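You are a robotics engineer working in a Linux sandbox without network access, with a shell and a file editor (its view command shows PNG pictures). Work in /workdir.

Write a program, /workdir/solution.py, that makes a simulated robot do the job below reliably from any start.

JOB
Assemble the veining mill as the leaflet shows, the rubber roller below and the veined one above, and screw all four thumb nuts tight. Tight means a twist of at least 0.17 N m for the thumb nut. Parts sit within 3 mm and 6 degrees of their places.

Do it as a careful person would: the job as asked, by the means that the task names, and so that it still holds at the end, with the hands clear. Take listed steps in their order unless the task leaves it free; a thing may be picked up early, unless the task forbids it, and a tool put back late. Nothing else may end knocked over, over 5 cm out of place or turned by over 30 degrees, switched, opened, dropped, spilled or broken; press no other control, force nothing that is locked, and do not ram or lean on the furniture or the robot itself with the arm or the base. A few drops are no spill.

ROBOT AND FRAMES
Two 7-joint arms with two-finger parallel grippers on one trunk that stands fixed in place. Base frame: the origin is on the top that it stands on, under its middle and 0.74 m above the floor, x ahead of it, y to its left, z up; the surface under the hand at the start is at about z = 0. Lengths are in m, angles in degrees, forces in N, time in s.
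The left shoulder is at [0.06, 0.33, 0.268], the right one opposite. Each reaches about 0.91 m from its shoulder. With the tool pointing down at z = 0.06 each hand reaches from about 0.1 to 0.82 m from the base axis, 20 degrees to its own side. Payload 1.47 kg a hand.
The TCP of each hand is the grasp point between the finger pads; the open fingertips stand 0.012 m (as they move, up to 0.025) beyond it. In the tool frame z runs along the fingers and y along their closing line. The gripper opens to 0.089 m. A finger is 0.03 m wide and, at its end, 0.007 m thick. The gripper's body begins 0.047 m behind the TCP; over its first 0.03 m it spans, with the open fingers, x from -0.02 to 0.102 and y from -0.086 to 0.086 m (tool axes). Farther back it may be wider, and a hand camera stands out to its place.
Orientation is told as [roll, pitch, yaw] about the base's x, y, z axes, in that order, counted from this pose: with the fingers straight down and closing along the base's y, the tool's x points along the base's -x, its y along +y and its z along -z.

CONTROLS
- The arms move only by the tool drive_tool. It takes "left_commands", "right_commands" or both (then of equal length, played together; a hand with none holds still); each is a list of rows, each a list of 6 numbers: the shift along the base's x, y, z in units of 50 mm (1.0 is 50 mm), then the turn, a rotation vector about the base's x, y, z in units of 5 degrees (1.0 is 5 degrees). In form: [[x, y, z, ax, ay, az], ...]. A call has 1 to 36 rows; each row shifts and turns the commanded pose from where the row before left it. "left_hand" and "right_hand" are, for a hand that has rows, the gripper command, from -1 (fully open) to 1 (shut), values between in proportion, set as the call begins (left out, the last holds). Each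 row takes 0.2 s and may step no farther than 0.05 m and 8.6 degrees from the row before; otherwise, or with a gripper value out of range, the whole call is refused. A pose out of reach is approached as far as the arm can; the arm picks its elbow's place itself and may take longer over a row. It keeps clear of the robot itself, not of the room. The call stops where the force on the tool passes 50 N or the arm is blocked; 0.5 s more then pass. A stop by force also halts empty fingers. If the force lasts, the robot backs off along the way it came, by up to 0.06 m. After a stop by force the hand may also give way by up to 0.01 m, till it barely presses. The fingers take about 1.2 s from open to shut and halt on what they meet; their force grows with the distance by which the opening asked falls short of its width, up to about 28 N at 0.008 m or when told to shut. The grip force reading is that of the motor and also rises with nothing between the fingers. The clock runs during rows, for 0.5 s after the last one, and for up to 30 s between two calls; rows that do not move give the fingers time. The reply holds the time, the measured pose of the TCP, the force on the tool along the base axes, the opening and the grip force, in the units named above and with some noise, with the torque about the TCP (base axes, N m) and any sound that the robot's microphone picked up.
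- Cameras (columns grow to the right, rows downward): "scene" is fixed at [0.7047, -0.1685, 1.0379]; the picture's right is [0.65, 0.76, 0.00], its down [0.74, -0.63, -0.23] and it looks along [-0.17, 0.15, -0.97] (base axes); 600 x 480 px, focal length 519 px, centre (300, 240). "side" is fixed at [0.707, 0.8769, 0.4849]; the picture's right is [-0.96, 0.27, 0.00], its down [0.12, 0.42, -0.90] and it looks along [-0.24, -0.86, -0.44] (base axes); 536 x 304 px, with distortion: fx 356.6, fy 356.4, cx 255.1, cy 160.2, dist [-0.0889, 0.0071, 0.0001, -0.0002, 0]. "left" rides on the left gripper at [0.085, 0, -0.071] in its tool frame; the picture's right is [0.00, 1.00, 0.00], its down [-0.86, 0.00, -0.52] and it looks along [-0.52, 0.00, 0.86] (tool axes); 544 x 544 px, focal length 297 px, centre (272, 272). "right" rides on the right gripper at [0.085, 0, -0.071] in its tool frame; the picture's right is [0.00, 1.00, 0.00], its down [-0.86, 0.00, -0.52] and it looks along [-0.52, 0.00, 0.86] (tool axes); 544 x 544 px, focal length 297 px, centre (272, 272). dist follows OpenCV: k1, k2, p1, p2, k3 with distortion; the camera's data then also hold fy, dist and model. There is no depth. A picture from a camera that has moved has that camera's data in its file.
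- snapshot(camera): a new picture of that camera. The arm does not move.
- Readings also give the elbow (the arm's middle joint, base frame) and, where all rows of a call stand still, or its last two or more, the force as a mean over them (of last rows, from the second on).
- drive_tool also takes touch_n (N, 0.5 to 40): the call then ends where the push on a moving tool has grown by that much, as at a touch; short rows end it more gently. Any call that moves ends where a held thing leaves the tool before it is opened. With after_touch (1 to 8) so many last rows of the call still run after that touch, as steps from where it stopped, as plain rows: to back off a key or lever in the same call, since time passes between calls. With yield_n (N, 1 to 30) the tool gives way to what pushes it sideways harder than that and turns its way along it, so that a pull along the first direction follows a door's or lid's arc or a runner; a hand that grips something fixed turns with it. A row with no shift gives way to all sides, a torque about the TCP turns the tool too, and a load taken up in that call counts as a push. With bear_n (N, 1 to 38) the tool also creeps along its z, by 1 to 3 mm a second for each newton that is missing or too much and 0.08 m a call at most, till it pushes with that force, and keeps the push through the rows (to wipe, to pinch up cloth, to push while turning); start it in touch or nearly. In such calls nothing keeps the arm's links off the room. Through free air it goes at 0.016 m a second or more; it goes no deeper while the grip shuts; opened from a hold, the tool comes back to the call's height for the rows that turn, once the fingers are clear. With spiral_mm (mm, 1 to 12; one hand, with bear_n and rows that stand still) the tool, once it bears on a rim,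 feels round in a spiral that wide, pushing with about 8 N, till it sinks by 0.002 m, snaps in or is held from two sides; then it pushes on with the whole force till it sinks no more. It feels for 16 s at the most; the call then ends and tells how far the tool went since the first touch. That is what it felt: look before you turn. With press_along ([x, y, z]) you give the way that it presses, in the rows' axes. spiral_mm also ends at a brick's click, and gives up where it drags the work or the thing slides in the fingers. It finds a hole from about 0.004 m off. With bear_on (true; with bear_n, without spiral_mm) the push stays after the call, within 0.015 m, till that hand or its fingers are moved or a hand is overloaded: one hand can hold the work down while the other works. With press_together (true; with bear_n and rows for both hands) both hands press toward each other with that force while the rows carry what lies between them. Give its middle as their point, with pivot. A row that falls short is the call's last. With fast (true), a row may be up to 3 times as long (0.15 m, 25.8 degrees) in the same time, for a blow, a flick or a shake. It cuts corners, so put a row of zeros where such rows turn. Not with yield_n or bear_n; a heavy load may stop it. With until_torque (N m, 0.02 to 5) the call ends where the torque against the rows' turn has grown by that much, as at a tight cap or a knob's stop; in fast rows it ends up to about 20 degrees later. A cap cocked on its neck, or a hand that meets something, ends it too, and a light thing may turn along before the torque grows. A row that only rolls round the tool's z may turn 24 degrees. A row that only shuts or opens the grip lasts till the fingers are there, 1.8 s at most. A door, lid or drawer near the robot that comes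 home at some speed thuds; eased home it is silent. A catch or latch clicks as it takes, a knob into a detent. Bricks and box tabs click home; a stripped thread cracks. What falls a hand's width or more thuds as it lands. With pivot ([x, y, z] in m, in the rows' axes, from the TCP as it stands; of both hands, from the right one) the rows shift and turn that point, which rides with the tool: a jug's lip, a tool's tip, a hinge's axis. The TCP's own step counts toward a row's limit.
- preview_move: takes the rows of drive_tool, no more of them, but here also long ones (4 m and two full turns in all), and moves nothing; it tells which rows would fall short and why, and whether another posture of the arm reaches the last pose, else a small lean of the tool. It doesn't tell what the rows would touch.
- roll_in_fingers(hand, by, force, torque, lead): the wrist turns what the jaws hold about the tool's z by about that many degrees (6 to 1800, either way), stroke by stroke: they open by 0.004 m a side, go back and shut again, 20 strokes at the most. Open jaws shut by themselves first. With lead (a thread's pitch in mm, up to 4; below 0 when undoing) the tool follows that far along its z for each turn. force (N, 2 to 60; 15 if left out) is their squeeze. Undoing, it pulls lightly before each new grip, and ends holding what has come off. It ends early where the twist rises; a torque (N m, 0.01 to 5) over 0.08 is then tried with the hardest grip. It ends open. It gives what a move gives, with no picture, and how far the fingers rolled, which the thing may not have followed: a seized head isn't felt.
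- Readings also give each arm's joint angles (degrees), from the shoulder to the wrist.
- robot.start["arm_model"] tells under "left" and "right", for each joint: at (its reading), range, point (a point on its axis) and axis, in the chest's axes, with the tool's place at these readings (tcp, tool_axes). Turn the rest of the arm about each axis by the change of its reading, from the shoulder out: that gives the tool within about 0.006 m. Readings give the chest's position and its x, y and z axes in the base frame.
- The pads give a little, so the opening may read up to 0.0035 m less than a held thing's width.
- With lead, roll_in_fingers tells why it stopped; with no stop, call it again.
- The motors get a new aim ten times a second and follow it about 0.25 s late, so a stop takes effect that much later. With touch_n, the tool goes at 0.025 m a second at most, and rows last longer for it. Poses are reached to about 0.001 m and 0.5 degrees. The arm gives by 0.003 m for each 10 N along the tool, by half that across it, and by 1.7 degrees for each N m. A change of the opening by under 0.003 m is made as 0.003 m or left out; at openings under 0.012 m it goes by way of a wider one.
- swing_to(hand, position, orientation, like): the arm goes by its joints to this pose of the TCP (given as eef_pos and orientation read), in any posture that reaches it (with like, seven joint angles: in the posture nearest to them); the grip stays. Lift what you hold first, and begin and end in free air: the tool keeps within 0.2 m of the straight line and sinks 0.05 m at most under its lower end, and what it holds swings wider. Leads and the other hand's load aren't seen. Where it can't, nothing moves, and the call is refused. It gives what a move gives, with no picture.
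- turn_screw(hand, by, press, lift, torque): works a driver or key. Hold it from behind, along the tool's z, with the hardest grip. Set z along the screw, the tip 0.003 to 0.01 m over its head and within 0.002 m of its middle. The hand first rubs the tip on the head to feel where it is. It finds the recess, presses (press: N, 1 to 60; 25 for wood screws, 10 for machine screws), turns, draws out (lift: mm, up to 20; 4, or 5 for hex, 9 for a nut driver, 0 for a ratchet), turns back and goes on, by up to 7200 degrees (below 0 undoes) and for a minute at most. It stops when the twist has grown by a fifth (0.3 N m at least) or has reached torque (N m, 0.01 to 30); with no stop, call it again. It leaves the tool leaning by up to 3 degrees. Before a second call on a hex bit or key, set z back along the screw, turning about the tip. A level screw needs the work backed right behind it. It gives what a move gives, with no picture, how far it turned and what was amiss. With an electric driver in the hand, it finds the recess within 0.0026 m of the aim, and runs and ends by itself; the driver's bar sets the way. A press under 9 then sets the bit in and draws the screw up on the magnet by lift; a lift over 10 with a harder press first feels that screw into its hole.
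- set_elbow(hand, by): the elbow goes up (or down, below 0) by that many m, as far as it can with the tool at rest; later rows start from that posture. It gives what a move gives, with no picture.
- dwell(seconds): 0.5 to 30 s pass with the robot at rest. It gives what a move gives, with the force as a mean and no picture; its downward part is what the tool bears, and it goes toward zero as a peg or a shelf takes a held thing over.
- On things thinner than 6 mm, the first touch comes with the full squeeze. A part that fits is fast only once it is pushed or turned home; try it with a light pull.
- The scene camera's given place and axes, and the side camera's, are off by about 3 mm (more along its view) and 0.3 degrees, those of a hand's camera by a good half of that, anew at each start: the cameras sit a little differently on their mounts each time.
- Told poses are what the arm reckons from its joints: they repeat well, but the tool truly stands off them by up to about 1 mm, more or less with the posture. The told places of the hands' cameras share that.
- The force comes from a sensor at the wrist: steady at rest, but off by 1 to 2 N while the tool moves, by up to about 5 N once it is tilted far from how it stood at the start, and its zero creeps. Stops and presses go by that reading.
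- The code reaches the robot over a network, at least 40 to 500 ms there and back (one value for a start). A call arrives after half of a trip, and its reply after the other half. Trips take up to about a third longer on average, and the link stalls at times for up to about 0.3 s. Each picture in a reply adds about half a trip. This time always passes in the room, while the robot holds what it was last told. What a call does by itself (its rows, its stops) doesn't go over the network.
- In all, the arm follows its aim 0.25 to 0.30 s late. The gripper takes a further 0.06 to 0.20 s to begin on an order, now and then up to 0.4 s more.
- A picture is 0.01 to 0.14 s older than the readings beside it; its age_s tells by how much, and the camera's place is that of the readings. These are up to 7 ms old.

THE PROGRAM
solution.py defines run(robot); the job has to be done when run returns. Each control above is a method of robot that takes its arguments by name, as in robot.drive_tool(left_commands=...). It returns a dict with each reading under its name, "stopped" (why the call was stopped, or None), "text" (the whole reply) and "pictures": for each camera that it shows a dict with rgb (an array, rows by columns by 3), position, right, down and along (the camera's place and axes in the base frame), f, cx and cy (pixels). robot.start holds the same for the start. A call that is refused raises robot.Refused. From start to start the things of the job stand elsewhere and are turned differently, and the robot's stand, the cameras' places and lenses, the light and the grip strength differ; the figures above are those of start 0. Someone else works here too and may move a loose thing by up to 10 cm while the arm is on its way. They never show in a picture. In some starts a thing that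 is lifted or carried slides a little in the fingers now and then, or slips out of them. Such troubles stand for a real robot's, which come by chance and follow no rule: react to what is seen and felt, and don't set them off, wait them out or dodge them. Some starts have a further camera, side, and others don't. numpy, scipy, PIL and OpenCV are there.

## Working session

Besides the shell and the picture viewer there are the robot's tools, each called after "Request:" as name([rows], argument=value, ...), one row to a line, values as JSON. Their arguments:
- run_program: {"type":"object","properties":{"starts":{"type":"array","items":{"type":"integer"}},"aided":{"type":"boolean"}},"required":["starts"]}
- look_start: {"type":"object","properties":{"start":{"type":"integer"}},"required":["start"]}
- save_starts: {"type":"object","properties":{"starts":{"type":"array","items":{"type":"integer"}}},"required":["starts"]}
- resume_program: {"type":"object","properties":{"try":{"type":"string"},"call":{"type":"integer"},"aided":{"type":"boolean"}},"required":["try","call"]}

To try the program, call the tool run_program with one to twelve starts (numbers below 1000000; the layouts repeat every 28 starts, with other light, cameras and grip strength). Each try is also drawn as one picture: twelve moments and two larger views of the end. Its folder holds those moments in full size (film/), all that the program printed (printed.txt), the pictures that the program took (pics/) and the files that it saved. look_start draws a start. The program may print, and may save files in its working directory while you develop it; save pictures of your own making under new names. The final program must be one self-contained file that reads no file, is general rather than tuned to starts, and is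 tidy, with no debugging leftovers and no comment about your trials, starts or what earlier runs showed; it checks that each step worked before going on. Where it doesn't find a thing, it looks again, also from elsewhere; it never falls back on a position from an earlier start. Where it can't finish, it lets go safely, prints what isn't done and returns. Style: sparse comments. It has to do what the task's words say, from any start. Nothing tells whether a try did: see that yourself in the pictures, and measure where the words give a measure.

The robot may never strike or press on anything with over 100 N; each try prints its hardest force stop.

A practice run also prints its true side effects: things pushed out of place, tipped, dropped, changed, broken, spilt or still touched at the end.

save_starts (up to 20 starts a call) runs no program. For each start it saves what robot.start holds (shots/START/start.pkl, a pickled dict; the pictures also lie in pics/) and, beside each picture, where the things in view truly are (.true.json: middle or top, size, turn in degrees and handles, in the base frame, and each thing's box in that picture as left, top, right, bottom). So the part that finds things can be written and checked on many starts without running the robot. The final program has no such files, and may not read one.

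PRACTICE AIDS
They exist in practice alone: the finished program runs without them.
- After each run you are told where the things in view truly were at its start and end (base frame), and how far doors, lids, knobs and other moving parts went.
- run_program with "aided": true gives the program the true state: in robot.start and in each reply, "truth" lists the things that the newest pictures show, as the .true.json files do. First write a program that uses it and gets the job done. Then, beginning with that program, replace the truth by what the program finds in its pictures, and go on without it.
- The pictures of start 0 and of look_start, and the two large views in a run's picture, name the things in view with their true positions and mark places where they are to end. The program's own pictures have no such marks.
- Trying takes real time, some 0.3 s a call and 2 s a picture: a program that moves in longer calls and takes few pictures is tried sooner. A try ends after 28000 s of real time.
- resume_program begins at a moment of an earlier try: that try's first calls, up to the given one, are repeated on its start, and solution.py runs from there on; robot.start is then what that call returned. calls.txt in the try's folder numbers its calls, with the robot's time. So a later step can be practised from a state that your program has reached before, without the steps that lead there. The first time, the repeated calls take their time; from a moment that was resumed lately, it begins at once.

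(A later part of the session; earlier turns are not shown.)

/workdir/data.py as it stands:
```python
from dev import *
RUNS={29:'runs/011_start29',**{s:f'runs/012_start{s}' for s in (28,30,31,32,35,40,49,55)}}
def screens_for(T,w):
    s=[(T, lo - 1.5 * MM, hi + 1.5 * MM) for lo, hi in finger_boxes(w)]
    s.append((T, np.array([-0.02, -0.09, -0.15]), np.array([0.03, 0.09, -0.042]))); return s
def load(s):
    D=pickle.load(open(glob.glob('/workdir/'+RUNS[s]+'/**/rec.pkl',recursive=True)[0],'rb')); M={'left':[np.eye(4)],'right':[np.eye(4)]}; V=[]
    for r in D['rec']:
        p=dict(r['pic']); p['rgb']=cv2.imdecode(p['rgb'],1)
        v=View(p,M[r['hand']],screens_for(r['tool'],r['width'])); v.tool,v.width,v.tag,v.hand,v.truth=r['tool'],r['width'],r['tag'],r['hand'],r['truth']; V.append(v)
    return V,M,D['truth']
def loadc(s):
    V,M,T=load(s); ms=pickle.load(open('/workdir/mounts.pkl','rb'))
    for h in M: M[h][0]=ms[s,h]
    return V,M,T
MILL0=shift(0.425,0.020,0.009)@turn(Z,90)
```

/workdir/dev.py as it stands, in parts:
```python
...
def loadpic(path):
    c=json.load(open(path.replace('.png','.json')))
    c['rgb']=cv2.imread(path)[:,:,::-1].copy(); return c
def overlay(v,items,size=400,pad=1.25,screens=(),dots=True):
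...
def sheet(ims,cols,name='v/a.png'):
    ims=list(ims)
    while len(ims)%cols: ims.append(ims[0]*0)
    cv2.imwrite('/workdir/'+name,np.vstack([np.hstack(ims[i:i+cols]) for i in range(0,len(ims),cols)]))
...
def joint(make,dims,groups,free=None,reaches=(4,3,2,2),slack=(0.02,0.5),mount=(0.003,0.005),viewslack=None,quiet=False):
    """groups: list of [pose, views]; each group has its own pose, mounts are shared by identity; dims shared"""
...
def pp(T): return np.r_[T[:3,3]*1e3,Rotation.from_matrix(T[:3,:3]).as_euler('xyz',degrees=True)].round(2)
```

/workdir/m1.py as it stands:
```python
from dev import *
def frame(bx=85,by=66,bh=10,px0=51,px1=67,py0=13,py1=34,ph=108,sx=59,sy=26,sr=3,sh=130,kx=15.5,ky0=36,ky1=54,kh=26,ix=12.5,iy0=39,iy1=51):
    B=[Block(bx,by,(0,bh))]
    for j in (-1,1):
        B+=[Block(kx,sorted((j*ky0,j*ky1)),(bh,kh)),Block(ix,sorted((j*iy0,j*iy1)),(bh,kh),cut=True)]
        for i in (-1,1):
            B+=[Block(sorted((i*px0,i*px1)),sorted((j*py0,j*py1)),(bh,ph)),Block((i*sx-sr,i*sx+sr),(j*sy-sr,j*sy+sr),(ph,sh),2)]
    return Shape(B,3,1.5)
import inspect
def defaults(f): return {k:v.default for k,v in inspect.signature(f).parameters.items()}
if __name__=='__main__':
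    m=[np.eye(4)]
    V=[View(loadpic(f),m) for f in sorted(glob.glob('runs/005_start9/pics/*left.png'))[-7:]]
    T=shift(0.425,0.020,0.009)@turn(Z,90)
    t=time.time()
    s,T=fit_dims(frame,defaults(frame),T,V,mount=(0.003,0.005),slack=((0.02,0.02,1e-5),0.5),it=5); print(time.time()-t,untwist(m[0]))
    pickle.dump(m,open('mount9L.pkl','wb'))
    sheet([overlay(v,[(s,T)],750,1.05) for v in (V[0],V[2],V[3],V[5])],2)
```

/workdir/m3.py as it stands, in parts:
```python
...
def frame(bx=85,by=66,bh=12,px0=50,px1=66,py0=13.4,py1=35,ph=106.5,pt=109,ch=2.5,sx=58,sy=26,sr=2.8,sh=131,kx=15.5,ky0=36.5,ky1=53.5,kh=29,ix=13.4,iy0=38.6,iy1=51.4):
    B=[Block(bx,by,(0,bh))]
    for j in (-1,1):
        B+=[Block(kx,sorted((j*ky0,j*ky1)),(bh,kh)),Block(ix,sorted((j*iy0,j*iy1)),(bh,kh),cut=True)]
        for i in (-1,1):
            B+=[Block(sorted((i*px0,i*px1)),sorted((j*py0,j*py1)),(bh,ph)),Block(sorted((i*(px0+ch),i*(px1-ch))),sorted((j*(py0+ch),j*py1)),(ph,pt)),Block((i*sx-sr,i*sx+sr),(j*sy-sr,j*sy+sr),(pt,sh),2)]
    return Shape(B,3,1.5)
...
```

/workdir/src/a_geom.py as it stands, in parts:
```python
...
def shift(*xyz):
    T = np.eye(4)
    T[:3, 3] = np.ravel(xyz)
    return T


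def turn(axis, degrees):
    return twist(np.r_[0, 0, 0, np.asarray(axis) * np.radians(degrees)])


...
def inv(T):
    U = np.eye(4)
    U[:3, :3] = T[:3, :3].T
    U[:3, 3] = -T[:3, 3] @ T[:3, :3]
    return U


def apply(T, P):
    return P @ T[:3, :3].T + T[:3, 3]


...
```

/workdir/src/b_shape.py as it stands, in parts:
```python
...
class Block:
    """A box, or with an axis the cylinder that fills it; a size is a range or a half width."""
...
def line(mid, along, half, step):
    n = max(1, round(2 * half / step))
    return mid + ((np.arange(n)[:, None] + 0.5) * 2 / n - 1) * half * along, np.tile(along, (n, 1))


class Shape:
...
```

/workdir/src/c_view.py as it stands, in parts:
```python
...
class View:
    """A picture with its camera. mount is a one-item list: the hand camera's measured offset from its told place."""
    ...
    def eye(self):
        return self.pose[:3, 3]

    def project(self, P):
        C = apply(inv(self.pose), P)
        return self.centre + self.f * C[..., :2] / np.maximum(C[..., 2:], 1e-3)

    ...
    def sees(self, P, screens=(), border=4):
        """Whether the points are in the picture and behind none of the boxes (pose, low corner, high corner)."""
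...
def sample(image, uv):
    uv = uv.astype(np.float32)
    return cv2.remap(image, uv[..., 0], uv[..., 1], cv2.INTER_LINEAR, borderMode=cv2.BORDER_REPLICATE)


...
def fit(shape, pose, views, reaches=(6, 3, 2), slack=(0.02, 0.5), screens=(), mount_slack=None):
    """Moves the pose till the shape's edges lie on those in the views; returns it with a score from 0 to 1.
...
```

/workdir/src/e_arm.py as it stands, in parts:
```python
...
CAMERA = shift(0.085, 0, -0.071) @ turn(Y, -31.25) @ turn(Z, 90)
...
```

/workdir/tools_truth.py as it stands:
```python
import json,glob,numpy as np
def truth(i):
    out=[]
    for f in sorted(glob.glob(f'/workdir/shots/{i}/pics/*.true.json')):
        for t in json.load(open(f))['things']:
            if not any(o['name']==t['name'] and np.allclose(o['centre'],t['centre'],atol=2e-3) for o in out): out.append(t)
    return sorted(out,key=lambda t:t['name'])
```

View /workdir/v/a.png

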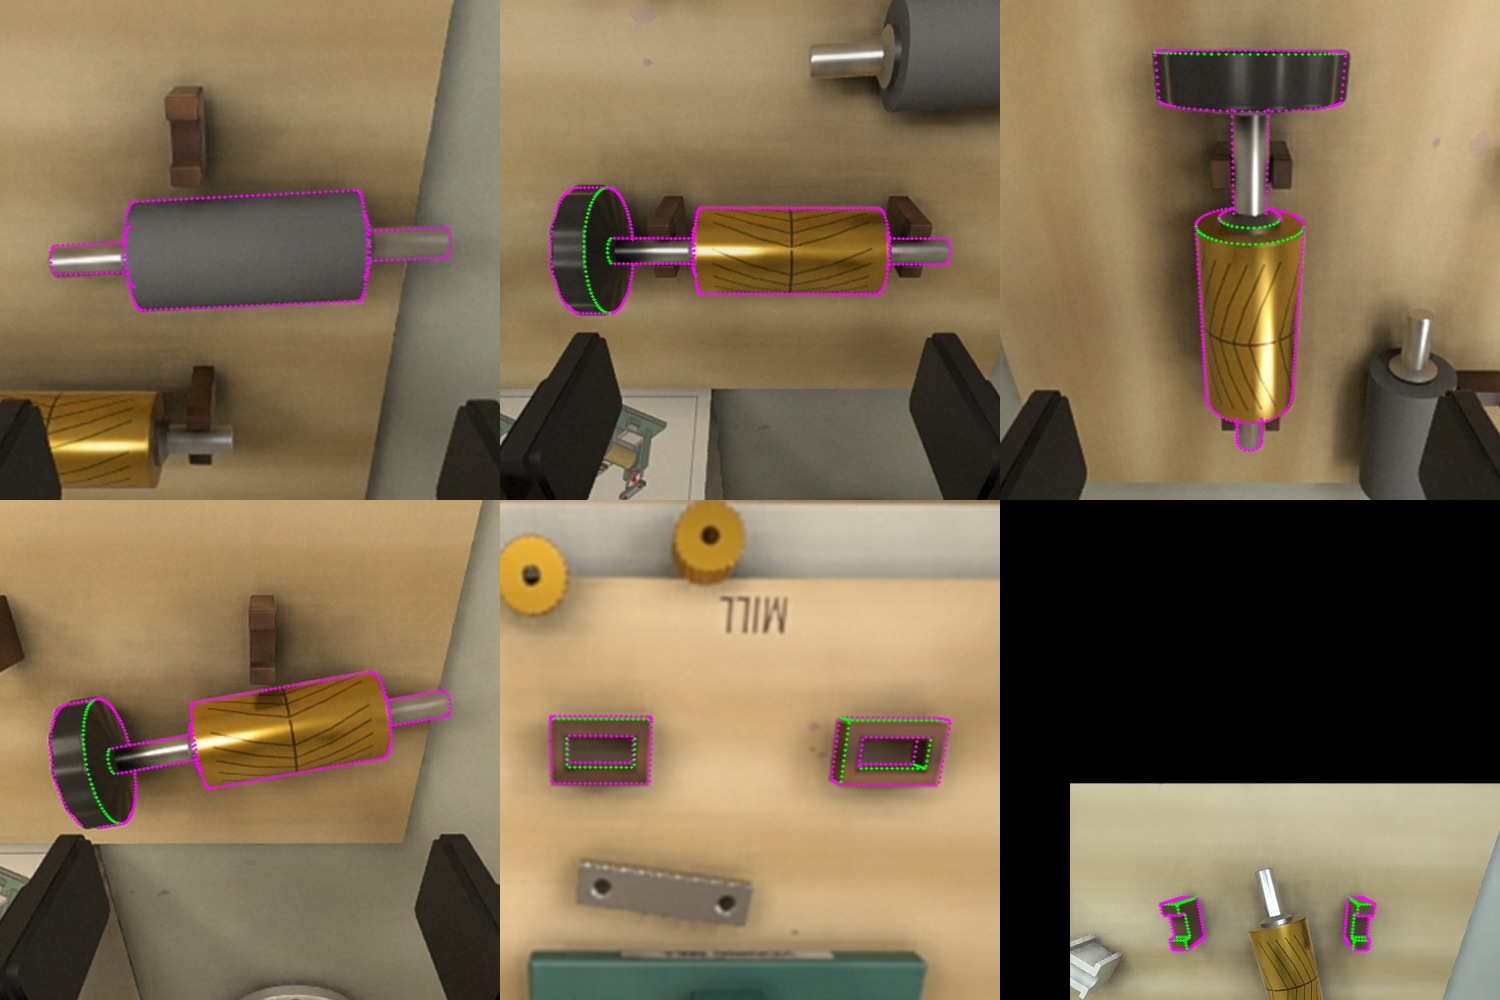

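```bash
cd /workdir && cat > t.py <<'E'
from data import *
from m3 import frame,defaults
FR=frame(84.5,65.5,13,50,66,13.4,34.8,107,110,2,58,26,2.9,131,15.3,35.7,52.3,29,12.3,38.7,49.3)
def bearing(h,x,fx,y,cy,r1=None,r0=None,z0=0,z1=0):
    B=[Block(x,cy,(0,h)),Block((fx,x),y,(0,h)),Block((-x,-fx),y,(0,h))]
    if r1: B.append(Block(x,r1,(h+z1-r1,h+z1+r1),0,True))
    if r0: B.append(Block(x,r0,(z0-r0,z0+r0),0,True))
    return B
def bot(h=26,x=12,fx=8.5,y=18,cy=13,r1=6.5,z1=0): return Shape(bearing(h,x,fx,y,cy,r1,z1=z1),1.5)
def mid(h=42,x=12,fx=8.5,y=18,cy=13,r1=6.5,r0=6.5,z0=0,z1=0): return Shape(bearing(h,x,fx,y,cy,r1,r0,z0,z1),1.5)
def top(h=16,x=12,fx=8.5,y=18,cy=13,r0=6.5,pr=2.8,ph=22,z0=0): return Shape(bearing(h,x,fx,y,cy,None,r0,z0)+[Block(pr,pr,(h,ph),2)],1.5)
def pad(r=8.5,h=11,ri=3.3): return Shape([Block(r,r,(0,h),2),Block(ri,ri,(0,h),2,True)],1.5)
def bar(x=9,y=36,h=9,hy=26,r=3.7): return Shape([Block(x,y,(0,h))]+[Block(r,(s*hy-r,s*hy+r),(0,h),2,True) for s in (-1,1)],1.5)
def nut(r=12,h=15,h0=4,rh=7,ri=3): return Shape([Block(r,r,(h0,h),2),Block(rh,rh,(0,h0),2),Block(ri,ri,(0,h),2,True)],1.5)
def feed(x=29,y=20,z0=44,z1=48,h=53,rx=26.5,sx=12,sy=5): return Shape([Block(x,y,(z0,z1)),Block((rx,x),y,(z1,h)),Block((-x,-rx),y,(z1,h)),Block(sx,sy,(0,z0))],1.5)
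mk={'bottom bearing':bot,'middle bearing':mid,'top bearing':top,'spring pad':pad,'yoke bar':bar,'thumb nut':nut,'feed plate':feed}
G={k:[] for k in mk}; ms={}; odd=[]
for s in RUNS:
    V,M,Tr=load(s)
    for h in M:
        W=[v for v in V if v.hand==h and v.tag[0] in('frame','survey')]
        T,sc=fit(FR,MILL0,W,(10,6,4,2,2),((0.02,0.02,1e-6),(1e-6,1e-6,0.1)),mount_slack=(0.003,0.005)); ms[s,h]=M[h][0]
    C=[v for v in V if v.tag[0]=='close']
    for i in range(0,len(C),3):
        W=C[i:i+3]; nm=W[0].tag[1]
        if nm not in mk: continue
        t=min([t for v in W for t in v.truth if t['name']==nm] or [None],key=lambda t:np.linalg.norm(np.array(t['centre'])-W[0].tag[2]) if t else 0)
        if t is None or np.linalg.norm(np.array(t['centre'])-W[0].tag[2])>0.01: print('moved',s,nm); continue
        if t['tilt']==0: G[nm].append([shift(*t['centre'][:2],0.009)@turn(Z,t['yaw']),W,t])
        else: odd+=[overlay(v,[(mk[nm](),shift(t['centre'])@shift(-mk[nm]().mid))],190,1.6,dots=False) for v in W]; print(s,nm,t['tilt'],end='; ')
    del V,C
pickle.dump(ms,open('mounts.pkl','wb')); print(np.mean([pp(m) for m in ms.values()],0),np.std([pp(m) for m in ms.values()],0))
for nm,g in G.items():
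    if not g: continue
    gg=[x[:2] for x in g]; joint(mk[nm],defaults(mk[nm]),gg,free=[],reaches=(6,4),mount=None,slack=((0.02,0.02,0.001),(1e-6,1e-6,0.2))) if 0 else None
    sh=mk[nm]()
    for x in gg: x[0],sc=fit(sh,x[0],x[1],(6,4,2,2),((0.02,0.02,0.003),(1e-6,1e-6,0.2))); x.append(sc)
    print(nm,[((x[0][:3,3]-[*y[2]['centre'][:2],0.009])*1e3).round(1).tolist()+[round(float(x[2]),2)] for x,y in zip(gg,g)])
    gg=[x[:2] for x in gg]
    for x in gg: x[0][2,3]=0.009
    joint(mk[nm],defaults(mk[nm]),gg,reaches=(3,2,2),mount=None,slack=((0.02,0.02,1e-6),(1e-6,1e-6,0.2)))
sheet(odd,9)
E
python t.py
```

```text
29 top bearing 20; 29 bottom bearing 23; 29 middle bearing 20; 29 yoke bar 12; 29 thumb nut 90; 29 thumb nut 19; 30 thumb nut 90; 31 spring pad 90; 32 middle bearing 20; 32 top bearing 25; 32 spring pad 90; 35 yoke bar 90; 40 top bearing 20; 40 thumb nut 43; moved 40 middle bearing
49 top bearing 90; 49 bottom bearing 24; 55 bottom bearing 90; [ 0.0417 -0.1389 -0.7706 -0.0189  0.0344 -0.0006] [1.0954 0.9286 1.5231 0.1057 0.0938 0.1035]
bottom bearing [[-1.1, -0.5, 0.1, 0.54], [0.3, -0.3, -0.0, 0.6], [0.4, -0.7, -0.3, 0.6], [-0.5, 0.4, -0.6, 0.55], [-1.6, 0.4, 0.4, 0.43], [-1.4, 0.4, 0.3, 0.41], [-0.3, -0.7, -0.5, 0.6], [0.4, -0.2, -0.5, 0.64]]
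{'h': 25.75, 'x': 11.99, 'fx': 8.41, 'y': 17.89, 'cy': 13.07, 'r1': 6.34, 'z1': 0.09} 0.54
middle bearing [[0.5, -0.4, -0.6, 0.68], [0.4, -1.0, -0.6, 0.63], [0.4, -0.3, -0.2, 0.55], [0.3, -0.4, -0.9, 0.63]]
{'h': 41.29, 'x': 11.85, 'fx': 8.54, 'y': 17.74, 'cy': 12.96, 'r1': 6.44, 'r0': 6.68, 'z0': -0.95, 'z1': 0.17} 0.642
top bearing [[0.2, -0.1, -0.2, 0.6]]
{'h': 15.91, 'x': 11.73, 'fx': 8.65, 'y': 17.67, 'cy': 12.76, 'r0': 6.34, 'pr': 2.7, 'ph': 22.36, 'z0': -0.29} 0.641
spring pad [[-0.8, -0.5, -0.0, 0.75], [0.9, 1.1, -0.6, 0.74], [0.5, -0.3, -0.2, 0.78], [0.3, -0.1, -0.2, 0.76], [-0.6, -0.2, -0.9, 0.65]]
{'r': 8.69, 'h': 10.24, 'ri': 3.18} 0.747
yoke bar [[-0.4, 0.0, -0.2, 0.52], [0.9, 1.7, -0.6, 0.55], [0.6, -0.3, 0.0, 0.61], [0.6, -0.2, -0.1, 0.51], [0.5, -0.5, -0.3, 0.49]]
{'x': 8.96, 'y': 35.98, 'h': 8.49, 'hy': 25.98, 'r': 3.21} 0.577
thumb nut [[0.8, 1.5, -0.3, 0.68], [0.3, -0.5, -0.6, 0.68], [-0.2, -0.5, -0.3, 0.69], [0.4, -0.3, -0.4, 0.69]]
{'r': 12.03, 'h': 14.3, 'h0': 4.25, 'rh': 7.0, 'ri': 2.87} 0.677
feed plate [[-0.5, -0.1, -0.9, 0.43], [0.8, 1.1, -0.6, 0.45], [-0.4, -0.5, -1.1, 0.56], [0.8, -0.4, -1.1, 0.52], [-0.9, -0.3, -1.2, 0.56], [0.2, -0.5, -0.9, 0.55], [0.3, -1.1, -0.7, 0.54]]
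{'x': 28.69, 'y': 19.82, 'z0': 46.41, 'z1': 46.72, 'h': 52.67, 'rx': 26.35, 'sx': 11.67, 'sy': 4.65} 0.454
```

View /workdir/v/a.png

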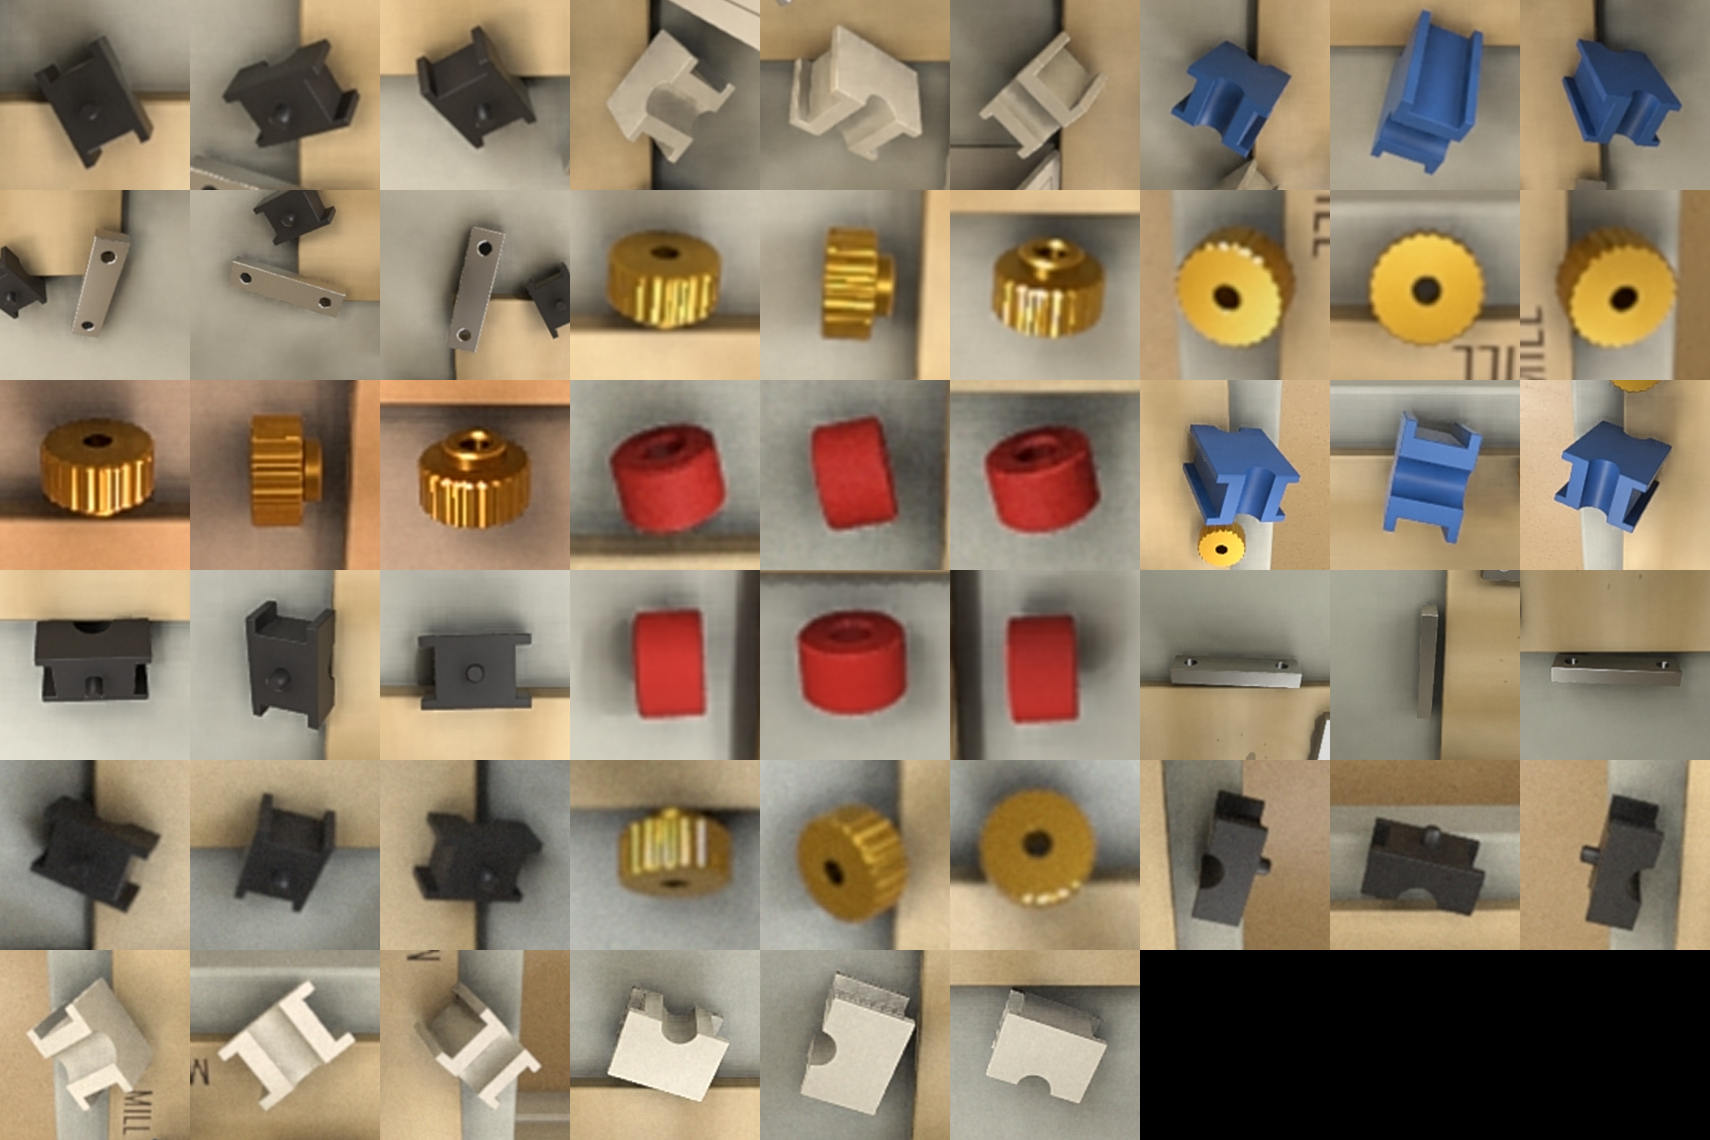

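```bash
cd /workdir && python - <<'E'
from data import *
ims=[]
for s in (31,32):
    V,M,Tr=loadc(s)
    for v in V:
        if v.tag[0]=='close' and v.tag[1]=='spring pad':
            uv=v.project(np.array(v.tag[2])); k=6; Mx=np.array([[k,0,140-k*uv[0]],[0,k,140-k*uv[1]]])
            im=cv2.warpAffine(v.rgb[:,:,::-1].copy(),Mx,(280,280),flags=cv2.INTER_CUBIC); ims.append(im)
fr=sorted(glob.glob('runs/008_start9/pics/*right.png'))[1:]
for k in (3,4,5):
  for f in fr[k*4+2:k*4+4]:
    v=View(loadpic(f),[np.eye(4)]); uv=v.project(np.array([0.45,0.1,0.3])+turn(X,-50)[:3,:3]@[0,0,-0.025]); k_=3.5 if k==5 else 2; Mx=np.array([[k_,0,140-k_*uv[0]],[0,k_,140-k_*uv[1]]])
    ims.append(cv2.warpAffine(v.rgb[:,:,::-1].copy(),Mx,(280,280),flags=cv2.INTER_CUBIC))
sheet(ims,6)
E
```

```text
(no output)
```

View /workdir/v/a.png

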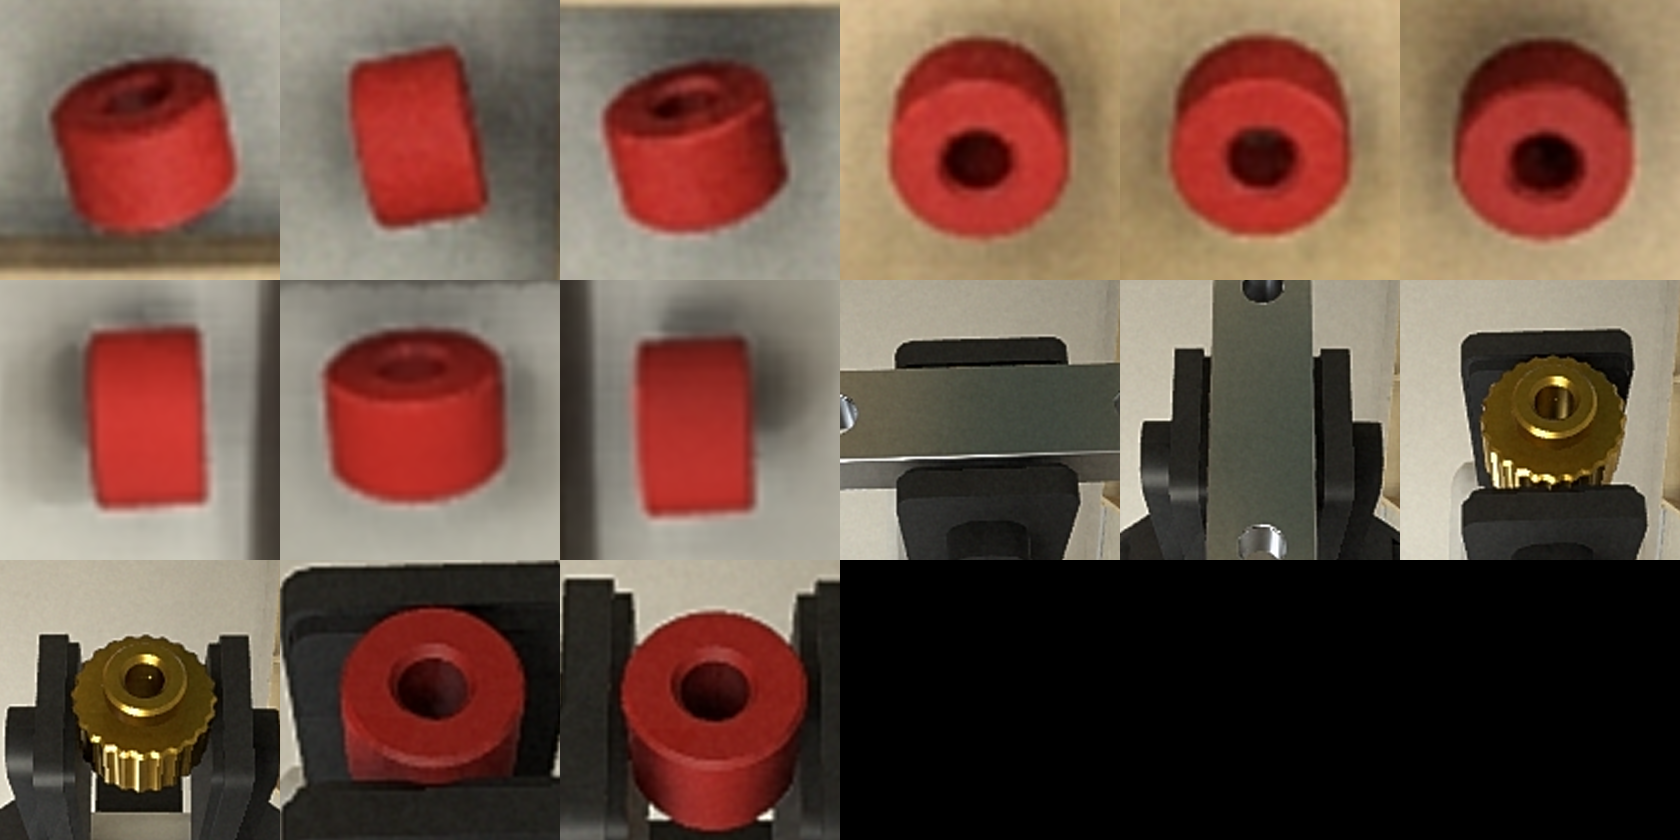

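```bash
cd /workdir && cat > t.py <<'E'
from data import *
from tools_truth import truth
K=np.array([[0.3, 0.5, 0.2], [0.7, -0.7, 0], [0.35, 0.35, -0.7]])
rng=np.random.default_rng(0)
B=apply(MILL0,np.c_[rng.uniform(-0.4,0.4,3000),rng.uniform(-0.2,0.13,3000),np.zeros(3000)])
TB=np.vstack([np.c_[rng.uniform(0.2,0.65,1000),rng.uniform(0.45,0.55,1000),np.zeros(1000)],np.c_[rng.uniform(0.2,0.65,1000),rng.uniform(-0.5,-0.41,1000),np.zeros(1000)]])
pts=[]
def take(v,things,s):
    ok=v.sees(B)
    if ok.sum()<150: return
    w=sample(v.tones,v.project(B[ok])[None])[0]; wood=np.median(w,0)
    raw=np.median(sample(v.rgb,v.project(B[ok])[None])[0],0)
    pts.append(('wood',w[rng.integers(len(w),size=12)]-wood,s,raw))
    ok=v.sees(TB)
    if ok.sum()>30: w=sample(v.tones,v.project(TB[ok])[None])[0]; pts.append(('table',w[rng.integers(len(w),size=6)]-wood,s,raw))
    for t in things:
        c=np.array(t['centre']); c[2]=t['foot_top_z'][1]-0.004 if 'roller' not in t['name'] else c[2]
        if v.sees(c[None],border=10)[0] and np.linalg.norm(c[:2]-[0.425,0.02])>0.16:
            r=0.005+0.005*(t['size'][0]>0.05); P=c+np.c_[rng.uniform(-r,r,(40,2)),np.zeros(40)]
            pts.append((t['name'],np.median(sample(v.tones,v.project(P)[None])[0],0)[None]-wood,s,raw))
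for s in RUNS:
    V,M,Tr=loadc(s)
    for v in V: take(v,Tr if v.tag[0]!='close' else v.truth,s)
for i in list(range(38))+list(range(1000,1010)):
    if i%28 in (19,23): continue
    for h in('left','right'):
        p=loadpic(glob.glob(f'shots/{i}/pics/*{h}.png')[0]); v=View(p,[np.eye(4)]); T=v.told@inv(CAMERA); v.screens=screens_for(T,0.089); take(v,truth(i),i)
col={'wood':(120,190,230),'table':(0,170,0),'bottom bearing':(255,255,255),'middle bearing':(255,100,0),'top bearing':(0,0,0),'spring pad':(0,0,255),'yoke bar':(255,0,255),'thumb nut':(0,230,255),'feed plate':(255,255,0),'veined roller':(0,120,255),'rubber roller':(70,70,70)}
im=np.full((800,1600,3),140,np.uint8)
for g in np.arange(-2,2,0.2):
    cv2.line(im,(int(520+g*500),0),(int(520+g*500),800),(125,)*3); 
for g in np.arange(-2,2,0.2):
    cv2.line(im,(0,int(220-g*350)),(800,int(220-g*350)),(125,)*3); cv2.line(im,(800,int(560-g*500)),(1600,int(560-g*500)),(125,)*3); cv2.putText(im,'%.1f'%g,(0,int(220-g*350)),0,0.4,(0,0,0)); cv2.putText(im,'%.1f'%g,(805,int(560-g*500)),0,0.4,(0,0,0))
    if abs(g)<1: cv2.putText(im,'%.1f'%g,(int(520+g*500),790),0,0.4,(0,0,0))
for n in col:
    A=np.vstack([p[1] for p in pts if p[0]==n]); print(n,len(A),np.percentile(A,[3,50,97],axis=0).T.round(2).tolist())
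    for L,a,b in A:
        cv2.circle(im,(int(520+b*500),int(220-L*350)),2,col[n],-1); cv2.circle(im,(int(1320+b*500),int(560-a*500)),2,col[n],-1)
cv2.imwrite('v/a.png',im)
print(np.percentile([p[3] for p in pts if p[0]=='wood'],[0,5,50,95,100],axis=0))
E
python t.py
```

```text
wood 5508 [[-0.84, -0.0, 0.26], [-0.3, 0.0, 0.07], [-0.26, 0.0, 0.11]]
table 1908 [[-0.26, 0.04, 0.23], [-0.09, -0.07, -0.05], [-0.17, -0.15, -0.11]]
bottom bearing 291 [[-0.13, 0.16, 0.4], [-0.08, -0.06, -0.04], [-0.17, -0.13, -0.09]]
middle bearing 286 [[-0.78, -0.48, -0.09], [-0.35, -0.29, -0.16], [-0.63, -0.57, -0.41]]
top bearing 221 [[-1.08, -0.74, -0.27], [-0.08, -0.06, -0.02], [-0.19, -0.17, -0.11]]
spring pad 217 [[-0.92, -0.66, -0.39], [0.46, 0.59, 0.65], [0.12, 0.2, 0.25]]
yoke bar 280 [[-0.37, -0.14, 0.41], [-0.1, -0.05, -0.02], [-0.22, -0.13, -0.06]]
thumb nut 326 [[-0.64, -0.35, 0.29], [-0.06, 0.09, 0.12], [0.04, 0.42, 0.51]]
feed plate 222 [[-0.04, 0.34, 0.59], [-0.1, -0.07, -0.04], [-0.24, -0.18, -0.12]]
veined roller 159 [[-0.62, -0.37, 0.1], [0.05, 0.09, 0.11], [0.28, 0.39, 0.43]]
rubber roller 118 [[-0.51, -0.24, -0.05], [-0.08, -0.07, -0.05], [-0.21, -0.18, -0.15]]
[[125. 108.  77.]
 [143. 121.  84.]
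 [177. 152. 110.]
 [217. 187. 144.]
 [253. 250. 202.]]
```

View /workdir/v/a.png

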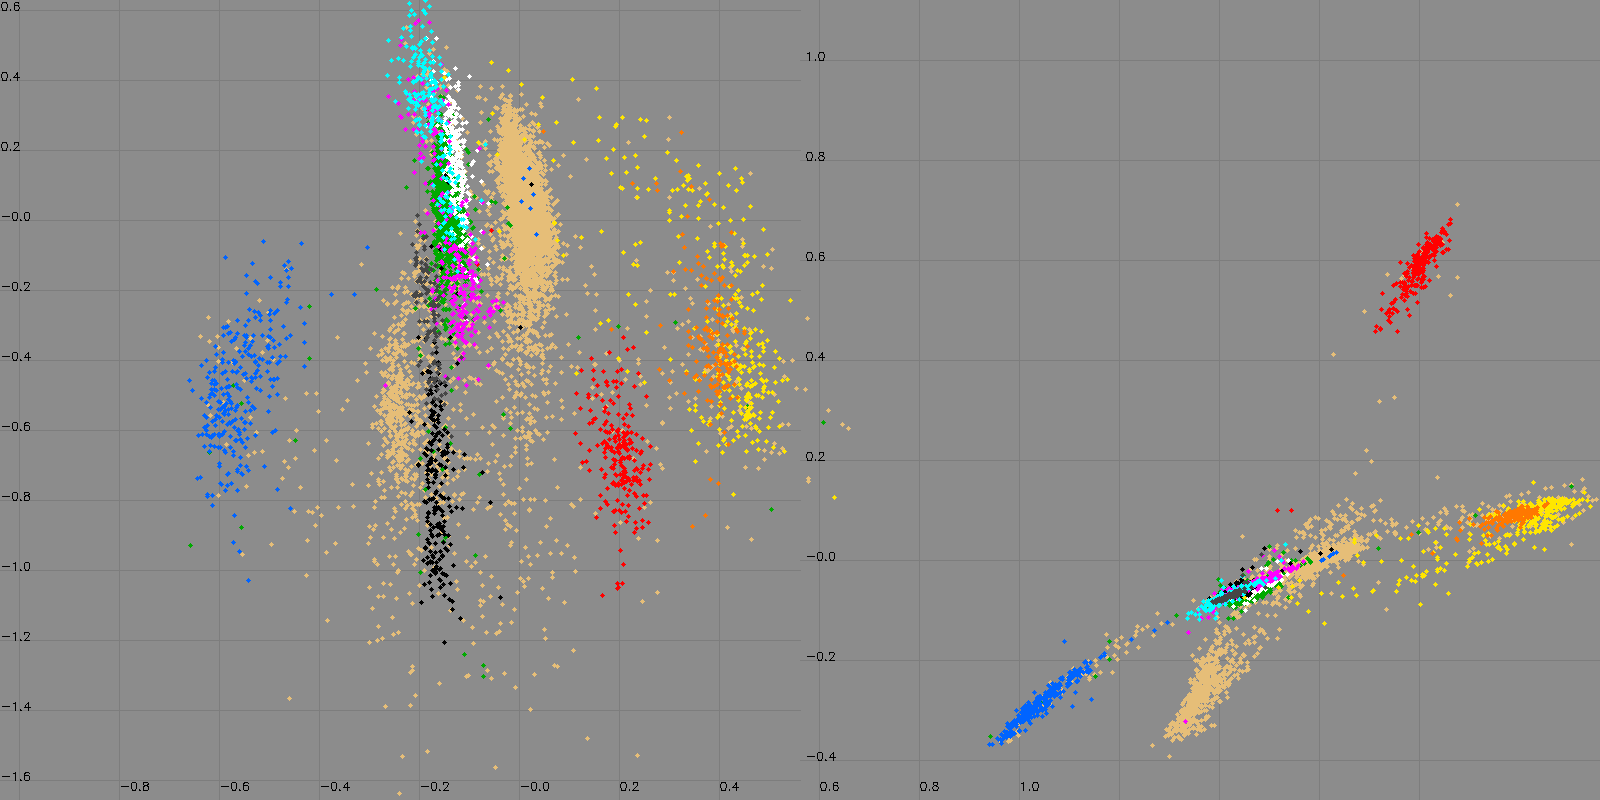

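```bash
cd /workdir && python - <<'E'
import pickle,glob,numpy as np
np.set_printoptions(precision=3,suppress=True,linewidth=170)
S=[pickle.load(open(f'shots/{i}/start.pkl','rb')) for i in list(range(38))+list(range(1000,1010))]
for k in ('left_eef_pos','right_eef_pos','left_orientation','right_orientation','chest position','left_gripper_width'):
    A=np.array([s[k] for s in S]); print(k,A.min(0),A.max(0))
print(np.array(S[0]['arm_model']['left']['range']).T)
print(S[0].keys())
E
cat > t.py <<'E'
from data import *
from m1 import defaults
VV=[]
for s in (29,32,35,49,55):
    V,M,Tr=loadc(s); VV+=[v for v in V if v.tag[0]!='close']
def leaf(x=207,h=295,t=4): return Shape([Block(x,(0,t),(0,h))],8,2)
T=MILL0@shift(0,0.150,-0.009)@turn(X,-28.3)
g=[[T,VV]]; s,_=joint(leaf,defaults(leaf),g,free=['x','h'],reaches=(10,6,4,2),slack=((0.02,1e-6,0.01),(1e-6,0.2,1e-6)),mount=None); print(pp(inv(MILL0)@g[0][0]))
v=View(loadpic(glob.glob('shots/9/pics/*scene.png')[0]),[np.eye(4)])
W=[View(loadpic(f),[np.eye(4)]) for f in glob.glob('shots/*/pics/*side.png')[:3]]
sheet([overlay(u,[(s,g[0][0])],500,1.1) for u in [v]+W[:2]],3)
E
python t.py
```

```text
left_eef_pos [0.33  0.115 0.264] [0.461 0.769 0.372]
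right_eef_pos [ 0.337 -0.23   0.268] [ 0.524 -0.034  0.372]
left_orientation [-0.2 -0.3 -0.4] [0.2 0.2 0.1]
right_orientation [-0.1 -0.1 -0.1] [0.1 0.1 0.2]
chest position [-0.    -0.     0.268] [0.    0.    0.268]
left_gripper_width 0.0887 0.089
[[-175. -116. -175.   -3. -175.  -95. -175.]
 [ 175.  118.  175.  181.  175.  178.  175.]]
dict_keys(['stopped', 'text', 'clock', 'left_eef_pos', 'left_orientation', 'left_ft_force', 'left_wrist_torque', 'left_gripper_width', 'left_grasp_force', 'left_joint angles', 'left_elbow', 'right_eef_pos', 'right_orientation', 'right_ft_force', 'right_wrist_torque', 'right_gripper_width', 'right_grasp_force', 'right_joint angles', 'right_elbow', 'chest position', 'chest axes', 'pictures', 'arm_model'])
{'x': 209.91, 'h': 295.0, 't': 4.0} 0.5
[ -0.   143.67   3.45 -38.8   -0.     0.  ]
```

View /workdir/v/a.png

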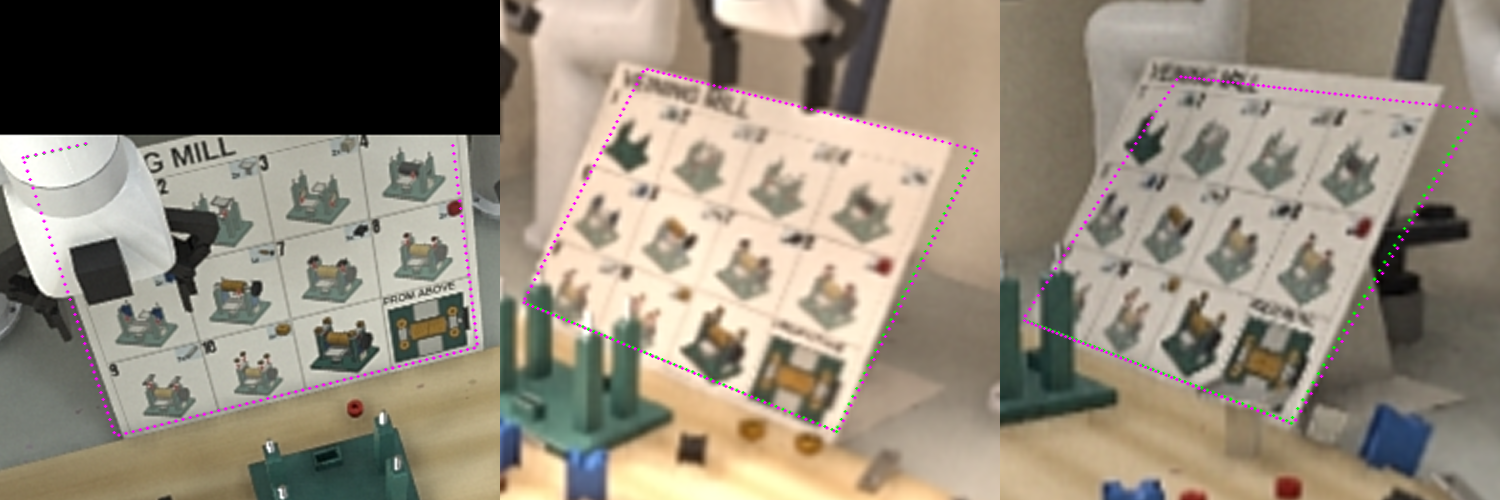

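```bash
cd /workdir && cat > t.py <<'E'
from data import *
from m1 import defaults
ids=[i for i in list(range(38))+list(range(1000,1010)) if i%28 not in (19,23)]
W=[View(loadpic(f),[np.eye(4)]) for i in ids for f in glob.glob(f'shots/{i}/pics/*side.png')]
VV=list(W)
for s in (29,32):
    V,M,Tr=loadc(s); VV+=[v for v in V if v.tag[0]!='close']
def leaf(x=205,h=295,t=4): return Shape([Block(x,(0,t),(0,h))],8,2)
for a in (28,32):
  T=MILL0@shift(0,0.142,-0.005)@turn(X,-a)
  g=[[T,VV]]; s,_=joint(leaf,defaults(leaf),g,free=['x','h'],reaches=(6,6,4,4,3,2),slack=((0.01,1e-6,0.003),(1e-6,0.05,1e-6)),mount=None); print(pp(inv(MILL0)@g[0][0]))
sheet([overlay(u,[(s,g[0][0])],500,1.2) for u in W[:3]],3)
E
python t.py
```

```text
{'x': 210.18, 'h': 290.89, 't': 4.0} 0.386
[  0.   144.19   3.   -30.38  -0.     0.  ]
{'x': 210.18, 'h': 290.89, 't': 4.0} 0.386
[  0.   144.19   3.   -30.38  -0.     0.  ]
```

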